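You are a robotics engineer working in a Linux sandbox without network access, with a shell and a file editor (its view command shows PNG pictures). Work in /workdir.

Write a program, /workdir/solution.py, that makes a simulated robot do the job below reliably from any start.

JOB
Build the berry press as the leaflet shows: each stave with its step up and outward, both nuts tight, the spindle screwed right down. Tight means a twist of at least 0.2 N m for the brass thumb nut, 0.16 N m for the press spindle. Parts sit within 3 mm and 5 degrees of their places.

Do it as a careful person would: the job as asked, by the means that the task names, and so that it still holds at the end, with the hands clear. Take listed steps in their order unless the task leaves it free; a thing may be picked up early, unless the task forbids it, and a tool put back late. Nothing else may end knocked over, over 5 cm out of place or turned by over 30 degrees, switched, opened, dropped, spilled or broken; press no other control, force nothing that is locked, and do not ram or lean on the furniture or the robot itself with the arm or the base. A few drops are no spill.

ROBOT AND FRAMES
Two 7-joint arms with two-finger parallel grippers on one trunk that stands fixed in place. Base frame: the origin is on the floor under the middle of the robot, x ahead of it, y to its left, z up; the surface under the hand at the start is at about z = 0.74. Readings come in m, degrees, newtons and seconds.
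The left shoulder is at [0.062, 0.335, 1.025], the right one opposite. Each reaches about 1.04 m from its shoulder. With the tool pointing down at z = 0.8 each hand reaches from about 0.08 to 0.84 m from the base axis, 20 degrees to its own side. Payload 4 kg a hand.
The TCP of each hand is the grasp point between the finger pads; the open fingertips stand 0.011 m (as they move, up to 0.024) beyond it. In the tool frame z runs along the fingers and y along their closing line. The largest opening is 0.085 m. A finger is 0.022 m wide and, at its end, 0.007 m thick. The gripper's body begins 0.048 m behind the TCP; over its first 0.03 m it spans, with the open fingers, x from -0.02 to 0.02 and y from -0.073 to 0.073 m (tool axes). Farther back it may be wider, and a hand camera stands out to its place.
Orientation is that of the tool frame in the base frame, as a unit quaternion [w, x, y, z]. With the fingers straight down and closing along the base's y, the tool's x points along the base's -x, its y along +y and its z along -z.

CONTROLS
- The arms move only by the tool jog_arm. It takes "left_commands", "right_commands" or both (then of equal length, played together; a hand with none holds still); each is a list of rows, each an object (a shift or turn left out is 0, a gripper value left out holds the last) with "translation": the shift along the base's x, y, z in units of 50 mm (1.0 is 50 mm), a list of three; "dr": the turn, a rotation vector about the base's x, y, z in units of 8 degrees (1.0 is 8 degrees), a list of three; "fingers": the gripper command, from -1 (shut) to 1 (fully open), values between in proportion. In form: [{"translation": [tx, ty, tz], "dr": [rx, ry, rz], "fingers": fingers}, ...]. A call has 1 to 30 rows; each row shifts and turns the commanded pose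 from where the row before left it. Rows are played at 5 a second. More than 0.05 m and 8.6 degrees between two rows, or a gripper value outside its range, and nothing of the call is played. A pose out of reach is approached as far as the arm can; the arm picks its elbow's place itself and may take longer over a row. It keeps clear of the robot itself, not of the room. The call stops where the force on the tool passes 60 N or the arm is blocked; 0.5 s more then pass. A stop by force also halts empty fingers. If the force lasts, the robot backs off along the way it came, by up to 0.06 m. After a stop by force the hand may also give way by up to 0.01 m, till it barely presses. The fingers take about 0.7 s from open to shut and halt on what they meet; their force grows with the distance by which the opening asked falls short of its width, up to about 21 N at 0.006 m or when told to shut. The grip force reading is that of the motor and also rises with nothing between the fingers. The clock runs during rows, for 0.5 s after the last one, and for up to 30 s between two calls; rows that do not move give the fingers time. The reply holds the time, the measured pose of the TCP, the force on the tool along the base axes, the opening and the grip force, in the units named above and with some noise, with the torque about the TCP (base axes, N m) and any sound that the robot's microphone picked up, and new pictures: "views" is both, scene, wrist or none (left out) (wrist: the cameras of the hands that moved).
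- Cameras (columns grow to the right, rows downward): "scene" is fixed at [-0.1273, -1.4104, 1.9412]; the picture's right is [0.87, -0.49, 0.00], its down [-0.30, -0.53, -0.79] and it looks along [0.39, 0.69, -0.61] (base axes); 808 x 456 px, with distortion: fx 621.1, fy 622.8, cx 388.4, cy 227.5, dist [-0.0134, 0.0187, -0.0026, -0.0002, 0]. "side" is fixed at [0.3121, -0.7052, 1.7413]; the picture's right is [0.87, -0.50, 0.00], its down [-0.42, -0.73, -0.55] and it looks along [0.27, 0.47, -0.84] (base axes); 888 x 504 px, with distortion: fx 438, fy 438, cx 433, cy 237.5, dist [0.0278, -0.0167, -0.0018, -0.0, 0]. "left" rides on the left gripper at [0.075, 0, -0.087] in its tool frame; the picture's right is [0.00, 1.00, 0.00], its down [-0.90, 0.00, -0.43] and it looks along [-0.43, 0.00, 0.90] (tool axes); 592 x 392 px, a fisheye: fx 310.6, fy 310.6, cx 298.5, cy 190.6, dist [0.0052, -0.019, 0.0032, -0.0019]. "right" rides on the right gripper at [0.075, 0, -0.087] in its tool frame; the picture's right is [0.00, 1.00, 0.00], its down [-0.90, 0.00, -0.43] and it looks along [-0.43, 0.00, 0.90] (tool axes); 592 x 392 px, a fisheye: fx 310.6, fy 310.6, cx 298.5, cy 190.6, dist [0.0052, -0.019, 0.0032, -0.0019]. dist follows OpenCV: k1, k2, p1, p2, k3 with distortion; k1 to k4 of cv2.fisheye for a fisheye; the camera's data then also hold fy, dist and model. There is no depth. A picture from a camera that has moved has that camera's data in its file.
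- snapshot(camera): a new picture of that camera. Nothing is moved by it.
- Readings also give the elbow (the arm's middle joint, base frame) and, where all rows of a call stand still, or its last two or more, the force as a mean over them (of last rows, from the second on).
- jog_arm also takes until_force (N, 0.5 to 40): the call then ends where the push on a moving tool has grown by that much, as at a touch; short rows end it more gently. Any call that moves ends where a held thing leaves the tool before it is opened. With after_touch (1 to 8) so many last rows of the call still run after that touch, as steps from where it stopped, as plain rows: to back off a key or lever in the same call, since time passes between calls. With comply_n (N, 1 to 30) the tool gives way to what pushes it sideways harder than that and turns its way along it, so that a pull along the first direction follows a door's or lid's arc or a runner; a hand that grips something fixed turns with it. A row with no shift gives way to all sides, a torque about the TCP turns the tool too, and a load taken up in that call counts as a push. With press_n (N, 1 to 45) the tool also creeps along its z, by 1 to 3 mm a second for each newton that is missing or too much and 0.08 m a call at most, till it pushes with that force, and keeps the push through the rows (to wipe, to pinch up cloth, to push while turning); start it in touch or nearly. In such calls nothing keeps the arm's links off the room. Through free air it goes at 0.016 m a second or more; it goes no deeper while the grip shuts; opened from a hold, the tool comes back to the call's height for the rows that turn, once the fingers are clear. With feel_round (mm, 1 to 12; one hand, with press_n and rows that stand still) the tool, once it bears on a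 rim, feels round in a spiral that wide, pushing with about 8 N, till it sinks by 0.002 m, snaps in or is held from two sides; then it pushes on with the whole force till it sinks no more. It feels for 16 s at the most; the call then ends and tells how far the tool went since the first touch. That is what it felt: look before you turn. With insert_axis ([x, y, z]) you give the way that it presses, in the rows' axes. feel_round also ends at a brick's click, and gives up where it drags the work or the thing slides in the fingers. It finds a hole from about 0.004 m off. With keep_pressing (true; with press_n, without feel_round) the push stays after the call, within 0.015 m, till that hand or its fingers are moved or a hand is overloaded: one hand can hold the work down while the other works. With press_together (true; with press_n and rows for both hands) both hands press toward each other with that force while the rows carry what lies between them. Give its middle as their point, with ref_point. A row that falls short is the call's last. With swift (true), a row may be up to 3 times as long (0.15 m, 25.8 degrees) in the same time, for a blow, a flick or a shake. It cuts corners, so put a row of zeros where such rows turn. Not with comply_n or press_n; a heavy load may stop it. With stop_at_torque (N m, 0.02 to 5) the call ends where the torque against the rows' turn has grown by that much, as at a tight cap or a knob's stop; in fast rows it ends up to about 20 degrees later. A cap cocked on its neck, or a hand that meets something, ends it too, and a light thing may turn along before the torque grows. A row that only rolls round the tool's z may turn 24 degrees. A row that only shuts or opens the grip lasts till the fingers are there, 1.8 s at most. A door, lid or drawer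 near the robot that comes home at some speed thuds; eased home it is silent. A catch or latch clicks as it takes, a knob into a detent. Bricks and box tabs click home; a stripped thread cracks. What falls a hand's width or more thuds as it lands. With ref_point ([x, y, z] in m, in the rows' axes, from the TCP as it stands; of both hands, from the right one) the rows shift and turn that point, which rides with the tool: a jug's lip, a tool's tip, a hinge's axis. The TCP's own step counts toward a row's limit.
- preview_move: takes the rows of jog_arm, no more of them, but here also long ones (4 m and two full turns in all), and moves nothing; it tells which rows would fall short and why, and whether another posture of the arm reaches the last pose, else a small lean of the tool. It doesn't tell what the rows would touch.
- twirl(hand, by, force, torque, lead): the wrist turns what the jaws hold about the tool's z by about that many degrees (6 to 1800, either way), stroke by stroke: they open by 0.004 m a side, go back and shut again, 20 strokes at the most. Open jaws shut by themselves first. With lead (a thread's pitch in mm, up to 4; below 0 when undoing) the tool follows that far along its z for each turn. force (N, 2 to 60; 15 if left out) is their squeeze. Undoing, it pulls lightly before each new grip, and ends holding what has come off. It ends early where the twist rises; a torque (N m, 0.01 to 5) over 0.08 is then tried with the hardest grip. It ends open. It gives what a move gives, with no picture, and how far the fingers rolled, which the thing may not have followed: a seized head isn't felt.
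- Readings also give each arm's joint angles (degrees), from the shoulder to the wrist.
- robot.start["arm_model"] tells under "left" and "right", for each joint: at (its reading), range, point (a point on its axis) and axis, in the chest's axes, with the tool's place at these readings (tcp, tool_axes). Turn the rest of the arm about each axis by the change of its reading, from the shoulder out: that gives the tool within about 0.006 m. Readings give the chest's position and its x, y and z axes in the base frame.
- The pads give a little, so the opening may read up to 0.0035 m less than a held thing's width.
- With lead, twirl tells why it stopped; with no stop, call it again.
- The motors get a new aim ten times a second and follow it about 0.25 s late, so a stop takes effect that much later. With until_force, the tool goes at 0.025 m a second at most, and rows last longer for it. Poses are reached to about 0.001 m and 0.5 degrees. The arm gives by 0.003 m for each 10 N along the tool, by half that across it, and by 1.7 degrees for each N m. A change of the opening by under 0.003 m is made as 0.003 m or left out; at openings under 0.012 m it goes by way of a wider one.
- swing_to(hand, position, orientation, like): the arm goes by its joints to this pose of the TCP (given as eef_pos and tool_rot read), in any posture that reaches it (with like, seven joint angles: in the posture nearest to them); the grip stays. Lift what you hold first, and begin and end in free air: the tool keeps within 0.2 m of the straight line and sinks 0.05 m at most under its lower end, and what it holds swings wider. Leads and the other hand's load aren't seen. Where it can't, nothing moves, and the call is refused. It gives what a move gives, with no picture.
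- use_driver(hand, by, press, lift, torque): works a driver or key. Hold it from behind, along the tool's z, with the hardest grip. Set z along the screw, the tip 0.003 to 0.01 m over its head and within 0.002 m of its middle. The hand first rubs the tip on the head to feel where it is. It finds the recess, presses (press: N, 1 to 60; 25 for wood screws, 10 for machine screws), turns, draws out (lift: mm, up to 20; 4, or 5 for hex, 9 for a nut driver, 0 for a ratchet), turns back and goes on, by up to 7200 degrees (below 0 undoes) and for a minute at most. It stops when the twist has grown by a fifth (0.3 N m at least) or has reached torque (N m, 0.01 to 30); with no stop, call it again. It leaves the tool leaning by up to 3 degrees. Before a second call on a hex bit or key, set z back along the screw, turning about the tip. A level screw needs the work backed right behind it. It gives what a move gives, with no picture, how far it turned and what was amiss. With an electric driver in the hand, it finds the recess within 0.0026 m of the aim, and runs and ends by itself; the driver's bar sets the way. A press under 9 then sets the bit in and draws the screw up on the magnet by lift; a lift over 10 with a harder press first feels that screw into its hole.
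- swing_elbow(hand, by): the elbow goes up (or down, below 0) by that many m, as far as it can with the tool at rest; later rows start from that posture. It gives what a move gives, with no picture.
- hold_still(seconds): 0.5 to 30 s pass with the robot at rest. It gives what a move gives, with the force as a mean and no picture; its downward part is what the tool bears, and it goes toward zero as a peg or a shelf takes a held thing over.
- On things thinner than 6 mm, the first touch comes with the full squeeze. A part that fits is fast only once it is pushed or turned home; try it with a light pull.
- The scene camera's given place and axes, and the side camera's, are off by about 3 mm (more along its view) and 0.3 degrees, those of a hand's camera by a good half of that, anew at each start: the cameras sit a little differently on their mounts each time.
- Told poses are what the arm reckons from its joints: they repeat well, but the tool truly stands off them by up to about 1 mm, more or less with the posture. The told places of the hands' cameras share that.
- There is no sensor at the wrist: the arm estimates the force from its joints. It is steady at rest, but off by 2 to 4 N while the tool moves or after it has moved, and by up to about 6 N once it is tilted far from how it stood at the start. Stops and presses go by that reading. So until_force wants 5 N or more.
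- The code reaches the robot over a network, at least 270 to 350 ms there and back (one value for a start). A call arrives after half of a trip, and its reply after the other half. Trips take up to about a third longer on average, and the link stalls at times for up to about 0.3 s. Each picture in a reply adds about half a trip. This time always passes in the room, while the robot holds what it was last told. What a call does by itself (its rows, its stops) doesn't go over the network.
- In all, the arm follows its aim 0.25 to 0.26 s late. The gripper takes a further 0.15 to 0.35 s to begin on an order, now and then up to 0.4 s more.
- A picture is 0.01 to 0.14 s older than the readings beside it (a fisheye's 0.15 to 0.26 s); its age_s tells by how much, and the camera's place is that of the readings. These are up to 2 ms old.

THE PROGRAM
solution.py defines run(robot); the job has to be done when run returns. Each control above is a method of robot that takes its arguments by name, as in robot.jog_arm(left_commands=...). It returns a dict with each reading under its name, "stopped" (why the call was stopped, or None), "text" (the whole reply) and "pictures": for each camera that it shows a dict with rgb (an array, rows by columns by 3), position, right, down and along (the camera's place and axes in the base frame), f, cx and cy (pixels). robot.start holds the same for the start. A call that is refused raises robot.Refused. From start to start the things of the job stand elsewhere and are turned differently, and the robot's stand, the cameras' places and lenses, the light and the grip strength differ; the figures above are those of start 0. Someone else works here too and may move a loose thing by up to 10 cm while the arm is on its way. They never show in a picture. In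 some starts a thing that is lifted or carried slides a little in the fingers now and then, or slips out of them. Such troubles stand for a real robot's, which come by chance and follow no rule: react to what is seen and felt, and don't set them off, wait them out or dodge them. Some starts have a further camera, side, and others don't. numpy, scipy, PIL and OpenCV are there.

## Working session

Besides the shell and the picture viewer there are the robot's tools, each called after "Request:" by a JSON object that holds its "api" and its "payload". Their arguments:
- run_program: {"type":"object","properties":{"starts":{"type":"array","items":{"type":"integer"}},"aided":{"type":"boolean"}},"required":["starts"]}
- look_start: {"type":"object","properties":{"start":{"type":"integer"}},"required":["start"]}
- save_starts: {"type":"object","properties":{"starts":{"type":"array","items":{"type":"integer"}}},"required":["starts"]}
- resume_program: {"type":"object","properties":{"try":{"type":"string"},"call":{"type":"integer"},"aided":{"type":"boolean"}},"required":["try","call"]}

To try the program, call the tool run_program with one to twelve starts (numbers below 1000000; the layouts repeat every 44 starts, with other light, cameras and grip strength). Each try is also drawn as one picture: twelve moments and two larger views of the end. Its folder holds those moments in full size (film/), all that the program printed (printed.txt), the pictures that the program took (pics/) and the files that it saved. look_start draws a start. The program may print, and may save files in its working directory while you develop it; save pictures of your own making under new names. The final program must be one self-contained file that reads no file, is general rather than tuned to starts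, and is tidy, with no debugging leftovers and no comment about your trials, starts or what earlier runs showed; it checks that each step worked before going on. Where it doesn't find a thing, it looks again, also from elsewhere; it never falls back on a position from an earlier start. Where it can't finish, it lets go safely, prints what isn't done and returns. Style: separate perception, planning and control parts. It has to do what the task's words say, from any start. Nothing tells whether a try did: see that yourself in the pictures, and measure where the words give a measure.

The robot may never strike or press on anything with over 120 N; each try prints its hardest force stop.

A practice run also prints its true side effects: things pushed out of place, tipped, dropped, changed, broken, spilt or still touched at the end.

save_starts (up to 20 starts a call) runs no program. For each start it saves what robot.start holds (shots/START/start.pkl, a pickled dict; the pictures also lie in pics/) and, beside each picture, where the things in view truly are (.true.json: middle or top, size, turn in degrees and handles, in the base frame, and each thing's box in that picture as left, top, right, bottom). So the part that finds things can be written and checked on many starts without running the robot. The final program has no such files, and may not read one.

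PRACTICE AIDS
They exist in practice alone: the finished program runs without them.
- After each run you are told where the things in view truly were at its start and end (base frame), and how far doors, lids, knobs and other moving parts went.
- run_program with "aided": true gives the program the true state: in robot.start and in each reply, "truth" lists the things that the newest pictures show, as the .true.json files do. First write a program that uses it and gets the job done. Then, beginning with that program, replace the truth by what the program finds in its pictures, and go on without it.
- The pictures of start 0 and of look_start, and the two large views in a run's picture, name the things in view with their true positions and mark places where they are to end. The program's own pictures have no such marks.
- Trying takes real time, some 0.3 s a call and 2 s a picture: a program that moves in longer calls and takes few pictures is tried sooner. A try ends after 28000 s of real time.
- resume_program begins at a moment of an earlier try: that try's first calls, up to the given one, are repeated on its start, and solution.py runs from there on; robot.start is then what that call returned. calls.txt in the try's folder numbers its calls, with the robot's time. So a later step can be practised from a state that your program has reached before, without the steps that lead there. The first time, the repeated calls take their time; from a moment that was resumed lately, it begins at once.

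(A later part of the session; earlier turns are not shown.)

```bash
cd /workdir; cat src/h_job.py
```

```text
# =====================================================================================
# The job
# =====================================================================================

ATTEMPTS = 12
REAR_SLOTS, FRONT_SLOTS = (3, 4, 5, 6, 7), (8, 9, 0, 1, 2)
NUT_SEAT = BASE_TOP + POST_HEIGHT + BEAM_HEIGHT
SPINDLE_SEAT = BASE_TOP + PAN_PLATE + STAMP_HEIGHT
NUT_TORQUE, SPINDLE_TORQUE = 0.33, 0.22


class Job(Worker):
    """The leaflet's steps. Each can be taken again after a mishap."""

    def steps(self):
        return [("finding the parts", self.find_parts),
                ("placing the base", self.place_base),
                ("the pan", self.fit_pan),
                ("checking the cameras", self.check_cameras),
                *((f"the stave in slot {slot + 1}", functools.partial(self.fit_stave, slot)) for slot in REAR_SLOTS + FRONT_SLOTS),
                ("the hoop", self.fit_hoop),
                ("the stamp", self.fit_stamp),
                *((f"post {k + 1}", functools.partial(self.fit_post, rod)) for k, rod in enumerate(RODS)),
                ("the beam", self.fit_beam),
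                *((f"{verb} nut {k + 1}", functools.partial(step, rod)) for k, rod in enumerate(RODS)
                  for verb, step in (("starting", self.start_nut), ("tightening", self.tighten_nut))),
                ("starting the spindle", self.start_spindle),
                ("screwing the spindle down", self.screw_spindle)]

    def persist(self, step):
        """Takes a step; after a mishap it sorts things out and tries again."""
        for attempt in range(ATTEMPTS):
            try:
                if attempt:
                    self.clear_hands()
                    self.survey()
                return step()
            except Trouble as trouble:
                print(f"Trouble: {trouble}.")
        raise Trouble(f"it failed {ATTEMPTS} times")

    # ---- What the steps share

    def nearest(self, names):
        """Of these parts, the one whose fitting was begun, or else the loose one that is nearest to a shoulder."""
        if self.scene.handled in set(names) - self.scene.fitted:
            return self.scene.handled
        loose = [name for name in names if name in self.scene.things and name not in self.scene.fitted]
        if not loose:
            raise Trouble(f"no loose {kind_of(names[0])} has been found")
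        return min(loose, key=lambda name: min(gap(self.scene[name].pose, frame(place)) for place in SHOULDER.values()))

    def obtain(self, name, reference, place, rise, turn=0.0):
        """Gets a part into the hand that can bring it to `place`, which is given in the frame of
        the thing `reference`. Gives that hand, and the place turned so that it suits the grip."""
        places = turns_of(place, kind_of(name))
        for _ in range(6):
            points = self.scene.obstacles(name)
            goals = [self.scene[reference].pose @ place for place in places]

            def placing(side, grip):
                return choose_goal(side, grip, goals, rise, points, turn=turn)

            side, grip = choose_grip(self.scene[name], fitting_grips(kind_of(name)), points,
                                     lambda s, g: placing(s, g)[1], self.failed_grips)
            if side is not None:
                hand, index = self.use(side), placing(side, grip)[0]
                if kind_of(name) != "stave":
                    self.measure(reference, self.look_round(hand, self.sighting_point(reference, goals[index])))
                self.take(hand, name, grip)
                return hand, places[index]
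            self.set_aside(name)
        raise Trouble(f"no hand can bring the {name} to its place")

    def sighting_point(self, reference, goal):
        height = {"base": ROD_TOP - 0.05, "pan": PAN_PLATE, "beam": BEAM_HEIGHT}[reference]
        return np.array([*goal[:2, 3], self.scene[reference].pose[2, 3] + height])

    def line_up(self, hand, reference, place, height):
        """Looks from this height over a place at the load and at what it goes on. Gives the load's goal."""
        goal = self.scene[reference].pose @ place
        self.travel(hand, raised(hand.pose_for(goal), height))
        view = hand.look()
        self.measure_load(hand, [view])
        fit = locate(self.scene[reference], [view], [*self.scene.others(reference), hand.carried])
        if fit.count >= 30 and (fit.support < 0.25 or gap(fit.pose, self.scene[reference].pose) > 0.01):
            raise Trouble(f"the {reference} is not seen where it was")
        return goal

    def insert(self, name, reference, place, entry, slack=0.003):
        """Fits a part that has to find its way in at the height `entry` over its place. Gives the hand."""
        hand, place = self.obtain(name, reference, place, entry + 0.016)
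        goal = self.seat(hand, lambda: self.line_up(hand, reference, place, entry + 0.016), entry, max(entry - 0.008, entry / 2))
        self.bottom_out(hand, goal, slack)
        self.leave(hand, goal)
        return hand

    def leave(self, hand, goal):
        """Lets go of a part in its place and checks that it stays there."""
        name = hand.load_name
        self.let_go(hand, goal, HOVER)
        if presence(self.scene[name], [hand.look()], self.scene.others(name)) < 0.25:
            raise Trouble(f"the {name} did not stay in its place")
        self.scene.fitted.add(name)

    def drop_in(self, hand, goal, spots):
        """Lets a part slide down the last of the way by itself. Looks from two sides whether it has,
        and rubs on the highest of these spots on it if it has not."""
        name, height = hand.load_name, hand.carried.pose[2, 3] - goal[2, 3]
        self.let_go(hand, goal, HOVER)
        for _ in range(4):
            views = self.look_round(hand, apply(goal, spots).mean(axis=0))
            fit = locate_hanging(self.scene[name], views, self.scene.others(name), height)
            if not fit.good(0.35):
                raise Trouble(f"the {name} did not stay in its place")
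            tops = apply(fit.pose, spots)
            over = tops[:, 2] - apply(goal, spots)[:, 2]
            if over.mean() < 0.005:
                self.scene.fitted.add(name)
                return
            self.rub_on(hand, tops[over.argmax()])
        self.scene[name].pose = fit.pose
        raise Trouble(f"the {name} does not go all the way down")

    # ---- The steps

    def find_parts(self):
        if not self.surveys:
            for hand in self.hands.values():
                self.swing_clear(hand)
            self.survey()
        missing = [name for name in ("base", "leaflet", *LOOSE) if name not in self.scene.things and name != "block"]
        if missing and self.surveys < 3:
            raise Trouble(f"not seen: {', '.join(missing)}")
        near, far = sorted(SHOULDER, key=lambda side: gap(frame(SHOULDER[side]), self.scene["pan"].pose))
        self.calibrate(self.use(near))
        with contextlib.suppress(Trouble):
            self.calibrate(self.use(far))

    def place_base(self):
        """Brings the base to where both hands can reach all of the press."""
        base = self.scene["base"]
        self.measure("base", self.look_round(self.use("left"), apply(base.pose, (0, 0, 0.1)), 0.3))
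        site, names = choose_site(self.scene)
        if site is not base.pose:
            kept_clear = np.vstack([base.at(blend(base.pose, site, share)).surface() for share in (0.5, 1)])
            for name in names:
                self.set_aside(name, kept_clear)
            self.carry_base(site)

    def fit_pan(self):
        """The pins leave the pan some play; it is set down again if it is far off their middle."""
        for allowed in (0.0012, 0.0016, 0.003):
            self.scene.fitted.discard("pan")
            hand = self.insert("pan", "base", ON_BASE, PIN_HEIGHT)
            views = self.look_round(hand, apply(self.scene["pan"].pose, (0, 0, PAN_PLATE)), 0.3)
            self.measure("base", views)
            self.measure("pan", views)
            miss = inverse(self.scene["base"].pose @ ON_BASE) @ self.scene["pan"].pose
            if max(gap(miss, np.eye(4)), SLOT_RADIUS * abs(math.radians(yaw_of(miss)))) < allowed:
                return
        raise Trouble("the pan is off the middle of the base")

    def check_cameras(self):
        for side in SHOULDER:
            self.calibrate(self.use(side))

    def fit_stave(self, slot):
        hand, place = self.obtain(self.nearest(STAVES), "pan", PAN_SLOTS[slot], 0.1)
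        pan = self.scene["pan"]

        def line_up():
            goal = pan.pose @ place
            lookout = raised(hand.pose_for(goal), STAVE_LENGTH + 0.012)
            self.travel(hand, shifted(lookout, (place_of(pan.pose) - place_of(goal) + 0.02 * lookout[:3, 0]) * (1, 1, 0)))
            view = hand.look()
            self.measure_load(hand, [view])
            self.measure("pan", [view])
            goal = pan.pose @ place
            hand.move(raised(hand.pose_for(goal), STAVE_LENGTH + 0.008), raised(hand.pose_for(goal), 0.03), pace=STEADY)
            return goal

        goal = self.seat(hand, line_up, PAN_PLATE - SLOT_FLOOR, 0.012)
        self.bottom_out(hand, goal, 0.008)
        self.leave(hand, goal)

    def fit_hoop(self):
        """The inner finger stops on the staves' tops; from there the hoop slides down onto their steps."""
        lift = 0.014
        hand, place = self.obtain("hoop", "pan", frame((0, 0, SLOT_FLOOR + STAVE_STEP + lift)), 0.03)
        goal = self.seat(hand, lambda: self.line_up(hand, "pan", place, 0.03), STAVE_LENGTH - STAVE_STEP - lift, 0.002)
        self.drop_in(hand, raised(goal, -lift), ring(HOOP_RADIUS + 0.005, HOOP_HEIGHT, 10))

    def fit_stamp(self):
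        self.insert("stamp", "pan", frame((0, 0, PAN_PLATE)), SLOT_FLOOR + STAVE_LENGTH - PAN_PLATE, 0.005)

    def fit_post(self, rod):
        self.insert(self.nearest(POSTS), "base", ON_BASE @ rod, ROD_TOP - BASE_TOP, 0.012)

    def fit_beam(self):
        """The beam tips in the fingers where a rod misses its hole; that end is then tried round about."""
        entry = ROD_TOP - BASE_TOP - POST_HEIGHT
        hand, place = self.obtain("beam", "base", ON_BASE @ frame((0, 0, POST_HEIGHT), 90), entry + 0.016)
        goal = self.line_up(hand, "base", place, entry + 0.016)
        tries = np.zeros(2, int)
        while tries.max() < len(SEARCH):
            ends = apply(goal, BEAM_HOLES) + 0.0012 * SEARCH[tries]
            hover = raised(hand.pose_for(frame(ends.mean(axis=0), bearing(ends[1] - ends[0]))), entry + 0.003)
            hand.move(raised(hover, 0.003), hover, pace=0.01)
            hand.settle(hover, place_of(hand.load.pose), 0.0006, ROD_Y)
            self.measure_load(hand, [hand.look()])
            before = hand.load.pose
            stopped = hand.touch(-0.009 * UP)
            self.measure_load(hand, [hand.look()])
            risen = apply(hand.carried.pose, BEAM_HOLES)[:, 2] - apply(hand.pose @ before, BEAM_HOLES)[:, 2]
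            caught = risen - risen[::-1] > 0.0045
            if not (stopped or caught.any()):
                hand.touch(-0.007 * UP)
                return self.drop_in(hand, goal, 0.7 * BEAM_HOLES + BEAM_HEIGHT * UP)
            tries += caught if caught.any() else 1
            hand.move(raised(hand.aim, 0.016), pace=SLOW)
        raise Trouble("the beam does not go onto the rods")

    def measure_on_thread(self, hand, name):
        """Corrects the height and turn of a nut or the spindle. Gives its height over the table."""
        thing = self.scene[name]
        fit = locate_on_axis(thing, [hand.look()])
        if not fit.good(0.3):
            raise Trouble(f"the {name} is not seen on its thread")
        thing.pose = frame((*thing.pose[:2, 3], fit.pose[2, 3]), yaw_of(fit.pose))
        return thing.pose[2, 3] - TABLE_Z

    def start_nut(self, rod):
        """Slips a nut over a rod's end, down to where its thread begins."""
        entry = ROD_TOP - THREAD_TOP
        name = self.nearest(NUTS)
        hand, place = self.obtain(name, "base", rod @ frame((0, 0, THREAD_TOP)), entry + 0.03)
        goal = self.seat(hand, lambda: self.line_up(hand, "base", place, entry + 0.025), entry, entry / 2, 0.0007)
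        self.bottom_out(hand, goal)
        self.let_go(hand, goal, 0)
        self.measure_on_thread(hand, name)
        self.scene.fitted.add(name)

    def tighten_nut(self, rod):
        axis = self.scene["base"].pose @ rod
        name = min((nut for nut in NUTS if nut in self.scene.fitted), key=lambda nut: gap(self.scene[nut].pose, axis))
        nut = self.scene[name]
        hand = self.use(min(SHOULDER, key=lambda side: gap(self.hands[side].aim, axis) + 0.1 * gap(frame(SHOULDER[side]), axis)))
        grip = Grip((0, 0, 0.003), 0, azimuth(hand.side, place_of(axis)), 0, 0.026, 0.012)
        hand.set_opening(grip.opening)
        self.travel(hand, raised(frame(place_of(nut.pose)) @ grip.pose, 0.03))
        for _ in range(16):
            height = self.measure_on_thread(hand, name)
            pose = frame(place_of(nut.pose)) @ grip.pose
            hand.move(pose, pace=0.01)
            hand.settle(pose)
            tight = hand.twirl(360 * max(1.0, min(2.5, (height - NUT_SEAT) / NUT_PITCH)), NUT_PITCH, NUT_TORQUE)
            if tight and self.measure_on_thread(hand, name) < NUT_SEAT + 0.004:
                hand.move(raised(hand.aim, HOVER), pace=STEADY)
                return
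        raise Trouble(f"the {name} does not get tight")

    def start_spindle(self):
        """Sets the spindle into the bush and turns it till a light pull shows that the thread has caught."""
        turn = -24
        hand, place = self.obtain("spindle", "beam", frame((0, 0, BEAM_HEIGHT)), 0.03, turn)
        goal = self.line_up(hand, "beam", place, 0.03)
        helper = self.partner(hand)
        helper.set_opening(MAX_OPENING)
        side_view = choose_side_view(helper.side, place_of(goal) + 0.02 * UP, yaw_of(goal), helper.body,
                                     self.surroundings(helper), [gripper(hand.pose_for(goal), hand.opening)])
        if side_view is not None:
            self.travel(helper, side_view)

        def looks():
            return [hand.look(), *([helper.look()] if side_view is not None else [])]

        for offset in SEARCH[:10]:
            hand.move(raised(hand.pose_for(goal), 0.008), pace=0.01)
            self.measure_load(hand, looks())
            hover = raised(hand.pose_for(shifted(goal, 0.0013 * offset)), 0.003)
            hand.move(hover, pace=SLOW)
            hand.settle(hover, place_of(hand.load.pose), 0.0003)
            hand.touch(-0.012 * UP)
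            axis = frame(place_of(hand.carried.pose))
            hand.follow([axis @ frame(yaw=turn * share) @ inverse(axis) @ hand.aim for share in (0.25, 0.5, 0.75, 1)])
            low = hand.pose
            hand.go(raised(hand.aim, 0.007), pace=CREEP)
            hand.rest()
            if hand.pose[2, 3] - low[2, 3] > 0.003:
                self.measure_load(hand, looks())
            if hand.carried.pose[2, 3] < goal[2, 3] + 0.001:
                hand.go(raised(hand.aim, -0.007), pace=SLOW, until_force=15)
                self.let_go(hand, frame(place_of(goal) - 0.0015 * UP, yaw_of(hand.carried.pose)), HOVER)
                self.scene.fitted.add("spindle")
                return
        raise Trouble("the spindle's thread does not catch")

    def screw_spindle(self):
        """Turns the spindle by the ends of its bar, half a turn at a time and gently for the last of the way."""
        spindle = self.scene["spindle"]
        hand = self.use(min(SHOULDER, key=lambda side: gap(frame(SHOULDER[side]), spindle.pose)))
        grip = Grip((0, 0, BAR_Z), 0.009, 0, 0, BAR_LENGTH, 0.015)
        middle = azimuth(hand.side, place_of(spindle.pose))

        def wound_back():
            return frame(place_of(spindle.pose), middle + 20 + wrap(yaw_of(spindle.pose) - middle - 20, 180)) @ grip.pose

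        hand.set_opening(grip.opening)
        self.travel(hand, raised(wound_back(), 0.035))
        for _ in range(30):
            way = self.measure_on_thread(hand, "spindle") - SPINDLE_SEAT
            hand.move(wound_back(), pace=0.01)
            hand.settle(wound_back(), tolerance=0.0006)
            hand.set_opening(0)
            if not hand.spans(BAR_LENGTH):
                hand.set_opening(grip.opening)
                raise Trouble("the fingers did not get hold of the spindle's bar")
            start, stroke = hand.pose, wrap(yaw_of(hand.aim) - middle) + 90
            brisk = np.clip(360 * (way - 0.002) / SPINDLE_PITCH, 0, stroke)
            stopped = (hand.roll(brisk, 20, SPINDLE_PITCH, stop_at_torque=0.45)
                       or hand.roll(stroke - brisk, 2, SPINDLE_PITCH, stop_at_torque=SPINDLE_TORQUE))
            twist = 0.0
            if stopped:
                hand.roll(4, 1)
                twist = hand.twist()
            rolled = (yaw_of(start) - yaw_of(hand.pose) + 20) % 360 - 20
            spindle.pose = spindle.pose @ frame((0, 0, -SPINDLE_PITCH * rolled / 360), -rolled)
            hand.set_opening(grip.opening)
            if stopped and twist - hand.twist() > 0.25 and self.measure_on_thread(hand, "spindle") < SPINDLE_SEAT + 0.002:
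                hand.move(raised(hand.aim, 0.04), pace=STEADY)
                return
        raise Trouble("the spindle does not get tight")


def run(robot):
    job = Job(robot)
    steps_left = job.steps()
    try:
        while steps_left:
            job.persist(steps_left[0][1])
            steps_left.pop(0)
        print("The press is built.")
    except Trouble as trouble:
        print(f"Giving up, as {trouble}. Not done: {', '.join(title for title, _ in steps_left)}.")
    for _ in range(3):
        with contextlib.suppress(Trouble):
            return job.clear_hands()
```

```bash
cd /workdir; cat src/f_control.py; cat dev/rep.sh; cat mk.sh; ls dev/h
```

```text
# =====================================================================================
# Control
# =====================================================================================

ROW_SHIFT, ROW_TURN, MAX_ROWS = 0.05, 8.0, 30
BRISK, STEADY, SLOW, CREEP = 0.04, 0.02, 0.006, 0.002


def quaternion(pose):
    x, y, z, w = Rotation.from_matrix(pose[:3, :3]).as_quat()
    return [float(w), float(x), float(y), float(z)]


def rows_along(start, poses):
    """Rows through the poses and the pose where they end. The robot reads three decimals,
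    so each row makes up for the rounding of the one before."""
    rows, now = [], start
    for pose in poses:
        shift = np.round((pose[:3, 3] - now[:3, 3]) / ROW_SHIFT, 3)
        turn = np.round(rotation_between(now, pose) / ROW_TURN, 3)
        rows.append({"translation": shift.tolist(), "dr": turn.tolist()})
        now = frame(now[:3, 3] + shift * ROW_SHIFT) @ turned(turn * ROW_TURN) @ frame(-now[:3, 3]) @ now
    return rows, now


def finger_row(opening):
    return {"fingers": float(np.clip(2 * opening / MAX_OPENING - 1, -1, 1))}


class Link:
    """The robot and its latest readings."""

    def __init__(self, robot):
        self.robot, self.readings = robot, robot.start

    def call(self, control, **arguments):
        try:
            reply = getattr(self.robot, control)(**arguments)
        except self.robot.Refused as refusal:
            raise Trouble(f"{control} was refused: {refusal}") from None
        if "left_eef_pos" in reply:
            self.readings = reply
        return reply


class Hand:
    """One arm with its gripper and camera.

    `aim` is the pose that it was last told; `load` is the thing that it holds, in the tool frame.
    """

    def __init__(self, link, side):
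        self.link, self.side = link, side
        self.aim = self.pose
        self.mount = np.eye(4)
        self.load, self.load_name, self.grip = None, None, None

    def reading(self, name):
        return self.link.readings[f"{self.side}_{name}"]

    @property
    def pose(self):
        w, x, y, z = self.reading("tool_rot")
        pose = frame(self.reading("eef_pos"))
        pose[:3, :3] = Rotation.from_quat([x, y, z, w]).as_matrix()
        return pose

    @property
    def opening(self):
        return self.reading("grip_width")

    @property
    def force(self):
        return np.array(self.reading("wrist_force"))

    @property
    def body(self):
        """The gripper with its load, in the tool frame."""
        return joined(gripper(np.eye(4), self.opening), *([self.load] if self.load else []))

    @property
    def carried(self):
        """The load where it is in the room."""
        return self.load.at(self.pose @ self.load.pose)

    def pose_for(self, goal):
        """The tool's pose that brings the load to this goal."""
        return goal @ inverse(self.load.pose)

    def spans(self, width):
        """Whether the shut fingers have something of this width between them."""
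        return max(0.0012, width - 0.004) < self.opening < width + 0.003

    @property
    def empty(self):
        """Whether the shut fingers have met each other."""
        return self.opening < 0.0012

    def play(self, rows, **options):
        return self.link.call("jog_arm", **{f"{self.side}_commands": rows}, **options)

    def follow(self, poses, **options):
        """Goes through the poses, one row each. Gives the reason if the arm stopped early."""
        for first in range(0, len(poses), MAX_ROWS):
            rows, end = rows_along(self.aim, poses[first:first + MAX_ROWS])
            reply = self.play(rows, **options)
            self.aim = self.pose if reply["stopped"] or "press_n" in options else end
            if reply["stopped"]:
                return reply["stopped"]
        return None

    def go(self, *targets, pace=BRISK, **options):
        """Moves in straight lines from target to target."""
        poses, start = [], self.aim
        for target in targets:
            poses += line_between(self.side, start, target, pace)
            start = target
        return self.follow(poses, **options)

    def move(self, *targets, pace=BRISK):
        """Moves through free air, and makes sure that the hand arrives."""
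        for _ in range(2):
            start = self.aim
            stopped = self.go(*targets, pace=pace)
            if stopped:
                raise Trouble(f"the {self.side} hand {stopped}")
            miss = place_of(self.pose) - place_of(self.aim)
            if np.linalg.norm(miss) < 0.0035 and np.linalg.norm(rotation_between(self.pose, self.aim)) < 2:
                self.aim = shifted(self.aim, miss * 0.5 * (gap(start, self.aim) > 0.1))
                return
            self.aim, targets = self.pose, targets[-1:]
        raise Trouble(f"the {self.side} hand falls short of its aim")

    def settle(self, target, point=(0, 0, 0), tolerance=0.0004, span=0.0):
        """Trims the aim till a point in the tool frame, and all within a level `span` of it,
        is at the place that it has at `target`."""
        for _ in range(4):
            here = apply(self.pose, point)
            miss, turn = here - apply(target, point), rotation_between(target, self.pose)[2] * (span > 0)
            if np.linalg.norm(miss * (1, 1, 0.4)) + span * abs(math.radians(turn)) < tolerance:
                return
            self.go(frame(here - miss * (0.9, 0.9, 0.6), -0.9 * turn) @ frame(-here) @ self.aim)

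    def touch(self, way, force=6.0, pace=CREEP):
        """Shifts the hand by `way` or till it meets something. True if it did."""
        start, along = self.aim, unit(np.asarray(way, float))
        stopped = self.go(shifted(start, way), pace=pace, until_force=force)
        if stopped and "row's line" in stopped:
            self.aim = shifted(start, along * (along @ (place_of(self.pose) - place_of(start))))
        return bool(stopped)

    def swing(self, target):
        """Takes the arm to the target in a posture with the elbow up and the wrist unwound."""
        self.link.call("swing_to", hand=self.side, position=place_of(target).tolist(),
                       orientation=quaternion(target), like=easy_joints(self.side, target))
        self.aim = target

    def roll(self, by, pace, pitch=0.0, **options):
        """Rolls the tool clockwise, following a thread of this pitch. Gives the reason if it stopped early."""
        angles = np.linspace(0, by, math.ceil(abs(by) / pace) + 1)[1:]
        return self.follow([self.aim @ frame((0, 0, pitch * angle / 360), angle) for angle in angles], **options)

    def twirl(self, by, pitch, torque):
        """Screws a nut on, stroke by stroke, and unwinds the open hand. True if the twist has risen to the torque."""
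        reply = self.link.call("twirl", hand=self.side, by=float(by), lead=1000 * pitch, torque=torque)
        self.aim = self.pose
        self.roll(self.reading("joint angles")[6] * (-1 if self.side == "left" else 1), 20)
        return "torque" in (reply["stopped"] or "")

    def twist(self):
        """The torque about the vertical that the tool feels at rest."""
        return self.rest(4)[f"{self.side}_ft_torque"][2]

    def rest(self, rows=2, **options):
        return self.play([{}] * rows, **options)

    def set_opening(self, opening):
        self.play([finger_row(opening)])

    def look(self):
        reply = self.rest(views="wrist")
        return View(reply["pictures"][self.side], place_of(self.pose), self.opening, self.mount)
#!/bin/bash
for d in /workdir/runs/$(printf %03d $1)_start${2:-*}; do echo "#### $(basename $d) $(grep saved $d/log.txt | tail -1)"; grep -E "TROUBLE|STOP|SOUND|MISSING \['|Error" $d/log.txt | grep -v "twirl the twist\|torque grew" | sed 's/< .*persist//; s/; the commanded pose is now the measured one//' | cut -c1-${W:-150} | head -${N:-25}; done
#!/bin/bash
# usage: mk.sh [RUN:START step] [LAST]
cd /workdir; : > /tmp/opt.py
if [ -n "$1" ] && [ "$1" != "-" ]; then d=$(printf %03d ${1%:*})_start${1#*:}; echo "RESUME=('$d','$2')" >> /tmp/opt.py; echo $d $(grep -h "saved $2 " runs/$d/log.txt | tail -1); fi
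[ -n "$3" ] && echo "LAST=$3" >> /tmp/opt.py
python3 build.py dev/dbg.py dev/h/common.py dev/h/full.py /tmp/opt.py $EXTRA; python3 -m pyflakes dev/core.py 2>/dev/null
common.py
dropdata.py
dropfn.py
drops.py
full.py
p1.py
p10.py
p11.py
p12.py
p13.py
p14.py
p15.py
p16.py
p17.py
p18.py
p19.py
p2.py
p20.py
p21.py
p22.py
p23.py
p24.py
p3.py
p4.py
p5.py
p6.py
p7.py
p8.py
p9.py
q1.py
r1.py
x.py
```

```bash
cd /workdir; cat src/d_scene.py
```

```text
CELL = 0.003
CELLS = np.stack(np.meshgrid(np.arange(0.2, 1.1, CELL), np.arange(-0.9, 0.8, CELL), indexing="ij"), axis=-1)
LEVELS = (0.005, 0.011, 0.021, 0.034, 0.06, 0.09, 0.118)
HUE = {"base": "warm", "rack": "warm", "block": "warm", "stamp": "warm", "post": "warm", "stave": "warm",
       "nut": "brass", "beam": "green", "hoop": "green", "pan": "plain", "spindle": "plain", "leaflet": "paper"}
CONTRAST = {kind: {"warm": WARM, "brass": WARM, "green": GREEN}.get(hue) for kind, hue in HUE.items()}
PLAIN_SHAPES = {"base": SHAPES["base"][:1], "pan": [Tube(0.06, (0.015, 0.025))],
                "leaflet": [Box((0, 0.06), (-0.21, 0.21), (0, 0.006))]}
SEARCH_YAWS = {"base": range(0, 180, 4), "rack": range(90, 270, 4), "beam": range(0, 180, 4), "block": range(0, 90, 10),
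               "leaflet": range(-40, 41, 3), "spindle": range(0, 360, 10)}
ON_TABLE = (0.004, 0.004, 0, 0, 0, 4)


def tints(view, blur):
    """Each pixel's warmth, greenness and brightness, judged against the table's own colour."""
    log = np.log(cv2.GaussianBlur(view.rgb, (0, 0), blur) + 6)
    tint = np.dstack([log[..., 0] - log[..., 2], log[..., 1] - (log[..., 0] + log[..., 2]) / 2, log.mean(axis=2)])
    seen = tint[view.free > 0]
    return tint - np.median(seen[seen[:, 0] < np.percentile(seen[:, 0], 25)], axis=0)


def hues(view):
    """How far each pixel is of each hue."""
    warmth, green, _ = np.moveaxis(tints(view, 0.7), -1, 0)
    return {"table": (1 - ramp(warmth, 0.25, 0.35)),
            "paper": np.maximum(ramp(warmth, 0.15, 0.3), ramp(view.rgb.min(axis=2), 215, 240)),
            "warm": ramp(warmth, 0.55, 0.85),
            "brass": ramp(warmth, 0.45, 0.75) * ramp(green, 0.13, 0.25),
            "green": ramp(green, 0.08, 0.22) * (1 - ramp(warmth, 0.4, 0.6)),
            "plain": ramp(warmth, 0.2, 0.35) * (1 - ramp(warmth, 0.8, 1.0))}


@functools.lru_cache(maxsize=None)
def template(kind, yaw):
    """For each level that cuts the thing: which cells lie in it, and which in a band round it."""
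    thing = Thing(kind, frame(yaw=yaw) @ REST_POSES[kind][0], PLAIN_SHAPES.get(kind))
    count = int(np.abs(thing.surface(0.02)[:, :2]).max() / CELL) + 7
    axis = CELL * np.arange(-count, count + 1)
    cuts = {}
    for level in LEVELS:
        points = np.stack(np.meshgrid(axis, axis, [level], indexing="ij"), axis=-1)[:, :, 0]
        inside = (thing.distance(points) < 0.0003).astype(np.uint8)
        if inside.any():
            away = CELL * cv2.distanceTransform(1 - inside, cv2.DIST_L2, 5)
            hidden = (kind == "leaflet") & (points @ heading(yaw) > 0.03)
            cuts[level] = inside.astype(np.float32), ((away > 0.005) & (away < 0.015) & ~hidden).astype(np.float32)
    return cuts


class Survey:
    """Views of the whole table, in which things are found by their hue and bulk."""

    def __init__(self, views):
        self.views = views
        self.hues = [hues(view) for view in views]
        self.pixels = {level: [self._cell_pixels(view, level) for view in views] for level in LEVELS}
        self.table = self._find_table()
        self.open = [self._on_table(view) for view in views]

    @staticmethod
    def _cell_pixels(view, level):
        return view.project(np.dstack([CELLS, np.full(CELLS.shape[:2], TABLE_Z + level)])).astype(np.float32)

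    def _levelled(self, images, level):
        return np.array([cv2.remap(image, pixels, None, cv2.INTER_LINEAR)
                         for image, pixels in zip(images, self.pixels[level])])

    def _find_table(self):
        """The corners of the table's top."""
        seen = self._levelled([view.free for view in self.views], LEVELS[0])
        blue = (seen * self._levelled([hue["table"] for hue in self.hues], LEVELS[0])).sum(axis=0)
        mask = cv2.morphologyEx((blue > 0.7 * seen.sum(axis=0) + 0.1).astype(np.uint8), cv2.MORPH_OPEN, np.ones((9, 9)))
        _, labels, stats, _ = cv2.connectedComponentsWithStats(mask)
        if len(stats) < 2:
            raise Trouble("the table is not seen")
        cells = CELLS[labels == 1 + stats[1:, cv2.CC_STAT_AREA].argmax()]
        return cv2.boxPoints(cv2.minAreaRect(cells.astype(np.float32)))

    def _on_table(self, view):
        """1 where a pixel of the view looks at the table or at something on it."""
        rows, columns = np.indices(view.free.shape)
        places = view.on_level(np.dstack([columns, rows]), TABLE_Z)
        return view.free * (inset(self.table, places) > 0.002).astype(np.float32)

    def discount(self, thing):
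        """Leaves the pixels that show this thing out of further searches."""
        for view, mask in zip(self.views, self.open):
            mask *= 1 - view.silhouette(thing)

    def _evidence(self, hue, level):
        """For each cell: whether the views show the hue there on the whole, and whether all of them do."""
        seen = self._levelled(self.open, level)
        shown = self._levelled([hues[hue] for hues in self.hues], level)
        mean = ((seen * shown).sum(axis=0) + 0.01) / (seen.sum(axis=0) + 0.1)
        return mean, np.minimum(mean, np.where(seen > 0.9, shown, 1).min(axis=0))

    def guesses(self, kind, count=3):
        """The likeliest places of a thing of this kind, each as a score up to 1 and the thing."""
        evidence = functools.lru_cache(maxsize=None)(lambda level: self._evidence(HUE[kind], level))
        best, yaws = np.full(CELLS.shape[:2], -1.0), np.zeros(CELLS.shape[:2])
        for yaw in SEARCH_YAWS.get(kind, (0,)):
            cuts = template(kind, yaw)
            area, band_area = (sum(cut[k].sum() for cut in cuts.values()) for k in (0, 1))
            score = sum(cv2.filter2D(evidence(level)[0], -1, inside / area)
                        - cv2.filter2D(evidence(level)[1], -1, band / band_area) for level, (inside, band) in cuts.items())
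            yaws[score > best] = yaw
            best = np.maximum(best, score)
        found = []
        for _ in range(count):
            cell = np.unravel_index(best.argmax(), best.shape)
            found.append((best[cell], Thing(kind, frame((*CELLS[cell], TABLE_Z), yaws[cell]) @ REST_POSES[kind][0])))
            best[np.linalg.norm(CELLS - CELLS[cell], axis=-1) < 0.025] = -1
        return found

    def share(self, hue, points, others):
        """How much of the hue the views show at each of these points."""
        seen = np.array([view.shows(points, others) for view in self.views])
        shown = np.array([view.sample(hues[hue], view.project(points)) for view, hues in zip(self.views, self.hues)])
        return (seen * shown).sum(axis=0) / (seen.sum(axis=0) + 0.1)

    def fitted(self, thing, others):
        return fit_outline(thing, self.views, ON_TABLE, others, CONTRAST[thing.kind], (4, 3, 2), frame(place_of(thing.pose)))

    def turned_right(self, thing, others):
        """Settles what a thing's bulk leaves open: where the base's close pins, the spout and the steps point."""
        if thing.kind == "pan":
            spout = sum(self.share("plain", apply(thing.pose, ring(r, 0.014, 180)), others) for r in (0.078, 0.085, 0.092))
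            return thing.pose @ frame(yaw=2 * np.argmax(sum(np.roll(spout, k) for k in range(-2, 3))))
        poses = [thing.pose, thing.pose @ frame(yaw=180)]
        if thing.kind == "base":
            pins = [(x, y, BASE_TOP + z) for x, y in PINS for z in (0.004, 0.008)]
            return max(poses, key=lambda pose: self.share("brass", apply(pose, pins), others).sum())
        if thing.kind == "rack":
            return max(poses, key=lambda pose: self.fitted(filled_rack(pose), others).support)
        return thing.pose

    def confirms(self, thing, others):
        """Whether the thing is still where it is thought to be."""
        fit = self.fitted(thing, others)
        return fit.good(0.35) and gap(fit.pose, thing.pose) < 0.006

    def find(self, kind, others):
        """A thing of this kind that is not among the others, or None."""
        best, best_merit = None, 0.9
        for score, guess in self.guesses(kind):
            if score > 0.3 and score + 1 > best_merit:
                fit = self.fitted(guess, others)
                if fit.count >= 12 and score + fit.support > best_merit:
                    best, best_merit = guess.at(fit.pose), score + fit.support
        if best is not None and kind in ("base", "pan", "rack"):
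            best.pose = self.turned_right(best, others)
            best.pose = self.fitted(filled_rack(best.pose) if kind == "rack" else best, others).pose
        return best


DETAILS = {"base": SHAPES["base"][1:3], "beam": [BUSH]}
IN_HAND = {"stave": (0.0015, 0.0008, 0.001, 1, 2, 0.5), "post": (0.002, 0.001, 0.0005, 1, 3, 0),
           "stamp": (0.002, 0.001, 0.001, 1, 3, 0), "beam": (0.002, 0.001, 0.001, 1, 2, 1),
           "hoop": (0.002, 0.002, 0.002, 5, 5, 3), "pan": (0.003, 0.003, 0.003, 4, 4, 3),
           "nut": (0.002, 0.0005, 0.0005, 0, 0, 0), "spindle": (0.002, 0.001, 0.002, 1.5, 3, 8)}
HEAVY = ("post", "stamp", "beam")
NEAR, FAR = (8, 4, 3, 2), (20, 12, 8, 4, 3, 2)


def locate_face(nut, views, freedom, others, pivot=None):
    """Fits a nut by its top face, which is as a rule brighter than all round it."""
    if unit(views[0].eye - place_of(nut.pose)) @ nut.pose[:3, 2] < 0.3:
        return fit_outline(nut, views, freedom, others, None, (6, 4, 3, 2), pivot)
    face = Thing("nut", nut.pose, [NUT_FACE])
    fit = fit_outline(face, views, freedom, others, BRIGHT, (6, 4, 3, 2), pivot)
    return fit if fit.good(0.45) else fit_outline(face, views, freedom, others, None, (6, 4, 3, 2), pivot)


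def locate(thing, views, others):
    """Fits a thing that rests on something level, first as a whole and then by its finest marks."""
    pivot = frame(place_of(thing.pose))
    if thing.kind == "pan":
        fit = fit_holes(thing, views, ON_TABLE, others, (4, 3, 2), pivot)
        return fit if fit.good(0.7) else fit_holes(search_holes(thing, views[0]), views, ON_TABLE, others)
    fit = fit_outline(thing, views, ON_TABLE, others, CONTRAST[thing.kind], NEAR, pivot)
    if not fit.good(0.6):
        any_edges = fit_outline(thing, views, ON_TABLE, others, None, NEAR, pivot)
        any_edges.support -= 0.1
        fit = max(fit, any_edges, fit_outline(thing, views, ON_TABLE, others, CONTRAST[thing.kind], FAR, pivot),
                  key=lambda fit: fit.support)
    if thing.kind == "nut":
        face = locate_face(thing.at(fit.pose), views, (0.002, 0.002, 0, 0, 0, 0), others, pivot)
        return face if face.good() else fit
    if thing.kind in DETAILS:
        details = Thing(thing.kind, fit.pose, DETAILS[thing.kind])
        fine = fit_outline(details, views, (0.001, 0.001, 0, 0, 0, 0.5 * (thing.kind == "base")), others, None, (3, 2))
        return Fit(fine.pose, (fit.support + fine.support) / 2, fit.count) if fine.good() else fit
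    return fit


def locate_held(thing, views, others):
    """Fits a part in the hand that took the first of the views."""
    tool, axis = views[0].tool, thing.pose[:3, 2]
    pivot = frame(apply(tool, (0, 0, fingertip(views[0].opening) - 0.008)))
    across = unit(np.cross(tool[:3, 1], axis))
    pivot[:3, :3] = np.stack([across, np.cross(axis, across), axis], axis=1)
    freedom = np.array(IN_HAND[thing.kind])
    if thing.kind == "pan":
        fit = fit_holes(thing, views, freedom, (), (4, 3, 2), pivot)
        drooping = (thing.at(pivot @ turned((angle, 0, 0)) @ inverse(pivot) @ thing.pose) for angle in range(-20, 21, 5))
        return fit if fit.good(0.8) else max((fit_holes(search_holes(pan, views[0]), views, freedom, (), (4, 3, 2), pivot)
                                              for pan in drooping), key=lambda fit: fit.support)
    if thing.kind == "nut":
        return locate_face(thing, views, freedom, others, pivot)
    if len(views) > 1:
        others = [*others, Thing("gripper", tool, gripper(tool, views[0].opening).solids[:9])]
    elif thing.kind == "spindle":
        freedom *= (0.1, 0.2, 1, 0.1, 0.05, 0)
    fit = fit_outline(thing, views, freedom, others, None, (6, 4, 3, 2), pivot)
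    if fit.good(0.7):
        return fit
    slips = itertools.product(range(-30, 31, 10), (0, 0.005, 0.01, 0.016)) if thing.kind in HEAVY else [(0, 0)]
    guesses = (pivot @ turned((0, swing, 0)) @ inverse(pivot) @ raised(thing.pose, -slide) for swing, slide in slips)
    slid = max((fit_outline(thing.at(guess), views, 2 * freedom, others, None, (10, 6, 4, 3, 2), pivot) for guess in guesses),
               key=lambda fit: fit.count * (fit.support - 0.5))
    return slid if slid.good(max(0.6, fit.support + 0.15), fit.count / 2) else fit


def presence(thing, views, others):
    """How well the views show a part at its place in the press, where it has little play."""
    if thing.kind == "pan":
        return fit_holes(thing, views, (0.002, 0.002, 0, 0, 0, 2), others, (4, 3, 2)).support
    return np.mean([fit_outline(thing, views, (0.0007, 0.0007, 0.001, 1.5, 1.5, 1.5), others, contrast, (4, 3, 2)).support
                    for contrast in (None, CONTRAST[thing.kind])])


def locate_hanging(thing, views, others, height):
    """Fits a part that may have stuck on its way down, at most this high over its place."""
    return max((fit_outline(thing.at(raised(thing.pose, by)), views, (0.0015, 0.0015, 0.005, 3, 3, 1), others,
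                            CONTRAST[thing.kind], (12, 8, 4, 3, 2)) for by in steps(0, height, 0.008)), key=lambda fit: fit.support)


def locate_on_axis(thing, views):
    """Fits the height and turn of a nut or the spindle on its thread."""
    guesses = [thing.at(raised(thing.pose, by)) for by in (0, -0.004, 0.004)]
    if thing.kind == "nut":
        fits = (locate_face(guess, views, (0.002, 0.002, 0.005, 0, 0, 0), ()) for guess in guesses)
    else:
        fits = (fit_outline(guess, views, (0.0003, 0.0003, 0.005, 0, 0, 6), (), None, (8, 5, 3, 2)) for guess in guesses)
    return max(fits, key=lambda fit: fit.support)


# Warmth, greenness and brightness of each kind: their means and their spreads.
WOOD, PAINT = ((1.15, 0.08, -0.2), (0.22, 0.05, 0.5)), ((0.1, 0.42, -0.4), (0.22, 0.16, 0.6))
COLOURS = {"stave": ((0.82, 0.1, 0.3), (0.2, 0.035, 0.45)), "post": WOOD, "stamp": WOOD, "hoop": PAINT, "beam": PAINT,
           "nut": ((1.7, 0.38, -0.2), (0.5, 0.15, 0.6)), "spindle": ((0.38, -0.02, -0.3), (0.1, 0.03, 0.9)),
           "pan": ((0.45, 0.0, -0.1), (0.15, 0.04, 0.7))}
# The turns and flips about its middle that a part's bulk leaves open, and the marks that tell them apart.
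ROLLS = {"stave": [(0, 0, 45), (0, 0, 90), (0, 0, 135)], "spindle": [(0, 0, 45), (0, 0, -45)],
         "beam": [(45, 0, 0), (90, 0, 0), (135, 0, 0)], "nut": [(90, 0, 0), (0, 90, 0), (45, 45, 0), (45, -45, 0)]}
FLIPS = {"stave": [(180, 0, 0), (0, 180, 0), (0, 0, 180)], "beam": [(180, 0, 0)], "nut": [(180, 0, 0)]}
TELLTALES = {"stave": STAVE_FACES, "beam": [BUSH]}
# The places on another thing into which a part can fall.
SEATS = {("stave", "rack"): RACK_SLOTS, ("stave", "pan"): PAN_SLOTS, ("post", "base"): [ON_BASE @ rod for rod in RODS],
         ("nut", "base"): [rod @ frame((0, 0, THREAD_TOP)) for rod in RODS]}


def expected(view, things, table):
    """For each pixel: how far off the known things or the table are there (0 if neither is), and which it shows."""
    rays = view.rays(np.dstack(np.indices(view.free.shape)[::-1]))
    depth = (TABLE_Z - view.eye[2]) / np.minimum(rays[..., 2], -1e-3)
    kinds = np.where(inset(table, view.eye + depth[..., None] * rays) > 0.002, "table", "").astype("U8")
    for thing in things:
        area, entry = view.silhouette(thing) > 0, np.full(depth.shape, np.inf)
        entry[area] = thing.entries(view.eye, rays[area]).min(axis=0)
        kinds[entry < depth] = thing.kind
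        depth = np.minimum(depth, entry)
    return depth * view.free * ~np.isin(kinds, ("", "leaflet")), kinds


def misfit(colours, mean, spread):
    """The negative logarithm of a normal density, but for a constant."""
    off = np.subtract(colours, mean)
    return (np.sum(off @ np.linalg.inv(spread) * off, axis=-1) + np.linalg.slogdet(spread)[1]) / 2


def votes(view, kind, depth, kinds):
    """For each pixel: up to 1 if it looks like a part of this kind, down to -1 if like what is expected there."""
    tint, mean, spread = tints(view, 0.9), COLOURS[kind][0], np.diag(COLOURS[kind][1]) ** 2
    unlike = np.full(depth.shape, misfit(mean, mean, spread) + 4.5)
    for known in np.unique(kinds[depth > 0]):
        area = (kinds == known) & (depth > 0)
        colours = tint[area]
        if len(colours) > 30:
            off = np.abs(colours[:, 0] - np.median(colours[:, 0]))
            for _ in range(3):
                usual = colours[off <= np.percentile(off, 75)]
                off = misfit(colours, usual.mean(axis=0), 2 * np.cov(usual.T) + np.diag((0.025, 0.008, 0.05)) ** 2)
            unlike[area] = np.minimum(unlike[area], off)
    return np.tanh((unlike - misfit(tint, mean, spread)) / 2) * (kinds != kind)


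@functools.lru_cache(maxsize=None)
def probes(kind):
    """Points in a part, and points in a shell round it."""
    thing = Thing(kind, np.eye(4))
    low, high = thing.surface().min(axis=0), thing.surface().max(axis=0)
    points = np.random.default_rng(0).uniform(low - 0.012, high + 0.012, (20000, 3))
    distance = thing.distance(points)
    return points[distance < 0][:100], points[(distance > 0.004) & (distance < 0.012)][:100]


def resting_poses(thing, others):
    """The poses in which a part would fill much the same room and be in a seat or rest on what is under its middle."""
    middle = middle_of(thing)
    for seat in (other.pose @ seat for other in others for seat in SEATS.get((thing.kind, other.kind), [])):
        if np.linalg.norm(middle_of(thing.at(seat)) - middle) < 0.009:
            yield from (seat, seat @ frame(yaw=180))
    drops = [other.entries(middle, -UP[None]).min() for other in others]
    for floor, rest in itertools.product({TABLE_Z, max([TABLE_Z, *(middle[2] - np.array(drops))])}, REST_POSES[thing.kind]):
        points, place = thing.at(rest).surface(0.015), (*middle[:2], floor)
        misses = [np.abs(thing.distance(apply(frame(place, yaw), points))).mean() for yaw in range(0, 360, 5)]
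        if min(misses) < 0.005:
            yield from (frame(place, 5 * np.argmin(misses) + turn) @ rest for turn in (0, 180))


def locate_free(thing, views, others):
    """Fits a part that may lie in any pose, trying the ways round that its bulk leaves open."""
    marked = Thing(thing.kind, thing.pose, thing.solids + TELLTALES.get(thing.kind, []))
    middle = frame(middle_of(thing.at(np.eye(4))))
    views = sorted(views, key=lambda view: view.shows(thing.surface(), others).mean()
                   / np.linalg.norm(view.eye - middle_of(thing)) ** 2)[-4:]

    def merit(fit, bonus=0.0):
        sunk = max(0.0, TABLE_Z - 0.002 - thing.at(fit.pose).surface(0.03)[:, 2].min())
        return fit.count * (fit.support + bonus - 40 * sunk - 0.4)

    def best_turn(pose, turns, slides, radii):
        pivots = [pose @ middle @ frame(slide * UP) @ turned(turn) for turn in [(0, 0, 0), *turns] for slide in slides]
        return max((fit_outline(marked.at(pivot @ inverse(middle)), views, (0.005, 0.005, 0.006, 6, 6, 12), others, None, radii, pivot)
                    for pivot in pivots), key=merit)

    rolled = best_turn(thing.pose, ROLLS.get(thing.kind, []), (0,), (10, 6, 4, 3, 2))
    free = best_turn(rolled.pose, FLIPS.get(thing.kind, []), (0, -0.007, 0.007), (6, 4, 3, 2))
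    resting = [fit_outline(marked.at(pose), views, ON_TABLE, others, None, NEAR, frame(middle_of(thing.at(pose))))
               for pose in resting_poses(thing.at(free.pose), others)]
    return max([free, *resting], key=lambda fit: merit(fit, 0.15 * (fit is not free)))


class Hunt:
    """A search for a part that may lie anywhere in any pose, by its colour where the known things do not explain it."""

    def __init__(self, views, kind, others, table):
        self.views, self.kind, self.others = views, kind, others
        self.random = np.random.default_rng(len(views))
        self.maps = []
        for view in views:
            depth, kinds = expected(view, others, table)
            self.maps.append(np.dstack([depth, votes(view, kind, depth, kinds)]).astype(np.float32))

    def evidence(self, points):
        """For each point: the mean and the least vote of the views that see it."""
        total, count, least = -0.5, 1, 1
        for view, image in zip(self.views, self.maps):
            depth, vote = np.moveaxis(view.sample(image, view.project(points)), -1, 0)
            seen = depth > np.linalg.norm(points - view.eye, axis=-1)
            total, count, least = total + seen * vote, count + seen, np.minimum(least, np.where(seen, vote, 1))
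        return total / count, np.minimum(least, total / count)

    def scores(self, turns, places):
        inside, outside = (points @ np.swapaxes(turns, 1, 2) + places[:, None] for points in probes(self.kind))
        return self.evidence(inside)[0].mean(axis=1) - np.maximum(self.evidence(outside)[1], 0).mean(axis=1)

    def seeds(self):
        """Points that may lie in the part, and how likely each is."""
        points = []
        for view, image in zip(self.views, self.maps):
            chances = (image[..., 0] > 0) * cv2.erode(np.maximum(image[..., 1], 0), np.ones((2, 2))).astype(float) + 1e-9
            rows, columns = np.unravel_index(self.random.choice(chances.size, 8000, p=chances.ravel() / chances.sum()), chances.shape)
            reach = image[rows, columns, 0] - 0.2 * self.random.random(len(rows)) ** 3
            points.append(view.eye + reach[:, None] * view.rays(np.stack([columns, rows], axis=1)))
        points = np.vstack(points)
        points = points[np.argsort(-self.evidence(points)[0])[:15000]]
        return points, self.evidence(points[:, None] + 0.003 * np.vstack([np.eye(3), -np.eye(3)]))[0].mean(axis=1)

    def guess(self, seeds):
        """Scatters poses over the seeds and breeds the best of them. Gives a score up to 1 and the thing."""
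        inside = probes(self.kind)[0]
        middle, turns = inside.mean(axis=0), Rotation.random(1500, self.random)
        places = self.random.choice(seeds, 1500) - turns.apply(self.random.choice(inside, 1500))
        for spread in (1, 1, 1, 0.7, 0.7, 0.5, 0.35, 0.2, 0):
            scores = self.scores(turns.as_matrix(), places)
            best = np.argsort(-scores)[:20].repeat(20)
            noise = spread * self.random.normal(size=(400, 6)) * (np.arange(400) % 20 > 0)[:, None]
            middles = places[best] + turns[best].apply(middle) + 0.007 * noise[:, :3]
            turns = Rotation.from_rotvec(0.2 * noise[:, 3:]) * turns[best]
            places = middles - turns.apply(middle)
        return scores.max(), Thing(self.kind, frame(places[0]) @ turned(turns[0].as_rotvec(degrees=True)))

    def guesses(self, count=4):
        points, chances = self.seeds()
        for _ in range(count):
            away = np.linalg.norm(points - points[chances.argmax()], axis=1)
            score, thing = self.guess(points[(away < 0.05) & (chances > chances.max() - 0.3)])
            chances[(thing.distance(points) < 0.012) | (away < 0.02)] = -1
            yield score, thing

    def turned_right(self, thing):
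        """Flips a part whose ends are alike in bulk so that its top is up or toward the robot, and finds the pan's spout."""
        if thing.kind in ("pan", "post", "hoop") and thing.pose[:3, 2] @ (-0.3, 0, 1) < 0:
            middle = frame(middle_of(thing.at(np.eye(4))))
            thing = thing.at(thing.pose @ middle @ turned((180, 0, 0)) @ inverse(middle))
        if thing.kind == "pan":
            spout = sum(self.evidence(apply(thing.pose, ring(r, 0.014, 180)))[0] for r in (0.078, 0.085, 0.092))
            thing = thing.at(thing.pose @ frame(yaw=2 * np.argmax(sum(np.roll(spout, k) for k in range(-2, 3)))))
        return thing

    def find(self):
        """The part, or None."""
        best, best_merit = None, 0.6
        for score, guess in sorted(self.guesses(), key=lambda pair: -pair[0]):
            if score + 0.9 > best_merit:
                fit = locate_free(self.turned_right(guess), self.views, self.others)
                merit = fit.support + self.scores(fit.pose[None, :3, :3], fit.pose[None, :3, 3])[0]
                if fit.count >= 12 and merit > best_merit:
                    best, best_merit = self.turned_right(guess.at(fit.pose)), merit
        return best


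STAVES = [f"stave {k}" for k in range(1, 11)]
POSTS, NUTS = ["post 1", "post 2"], ["nut 1", "nut 2"]
LOOSE = ["pan", "beam", "hoop", "stamp", "block", *POSTS, *STAVES, "spindle", *NUTS]


def kind_of(name):
    return name.split()[0]


class Scene:
    """What is known of the table and of the things on it, by name. Held things are not in it.

    `fitted` names the parts that have been checked in their places in the press,
    `handled` the part that was last in hand.
    """

    def __init__(self):
        self.things, self.fitted, self.handled, self.table = {}, set(), None, None

    def __getitem__(self, name):
        if name not in self.things:
            raise Trouble(f"the {name} has not been found")
        return self.things[name]

    def others(self, *names):
        return [thing for name, thing in self.things.items() if name not in names]

    def obstacles(self, *names):
        return np.vstack([np.zeros((0, 3)), *(thing.surface() for thing in self.others(*names))])

    def riders(self, name):
        """The parts that move when this thing does."""
        if name == "rack" and name in self.things:
            return [stave for stave in STAVES if stave in self.things
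                    and self[name].distance(place_of(self[stave].pose)) < 0]
        kinds = {"base": SHAPES, "pan": ("stave", "hoop", "stamp")}.get(name, ())
        return [part for part in self.fitted if kind_of(part) in kinds]

    def put(self, name, pose):
        motion = pose @ inverse(self[name].pose)
        for moved in (name, *self.riders(name)):
            self[moved].pose = motion @ self[moved].pose

    def _confirmed(self, name, survey):
        return name in self.things and survey.confirms(self[name], self.others(name))

    def update(self, survey):
        """Checks all things against a survey and searches the table for those that are not where they were.
        The part that was last in hand may have fallen anywhere, so it is left for a closer search."""
        self.table = survey.table
        for name in ("base", "leaflet", "rack"):
            found = None if self._confirmed(name, survey) else survey.find(name, self.others(name, *self.riders(name)))
            if found is not None and name in self.things:
                turn = 0 if abs(wrap(yaw_of(found.pose) - yaw_of(self[name].pose))) < 90 else 180
                self.put(name, found.pose @ frame(yaw=turn))
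            elif found is not None:
                self.things[name] = found
                if name == "rack":
                    self.things.update(zip(STAVES, (Thing("stave", found.pose @ slot) for slot in RACK_SLOTS)))
            if name in self.things:
                survey.discount(self[name])
        lost = [name for name in LOOSE if name not in self.fitted and (name == self.handled or not self._confirmed(name, survey))]
        self.things = {name: thing for name, thing in self.things.items() if name not in lost}
        for thing in self.others("base", "leaflet", "rack"):
            survey.discount(thing)
        for name in lost:
            found = None if name != "pan" and name in (self.handled, *STAVES) else survey.find(kind_of(name), self.others())
            if found is not None:
                self.things[name] = found
                survey.discount(found)
```

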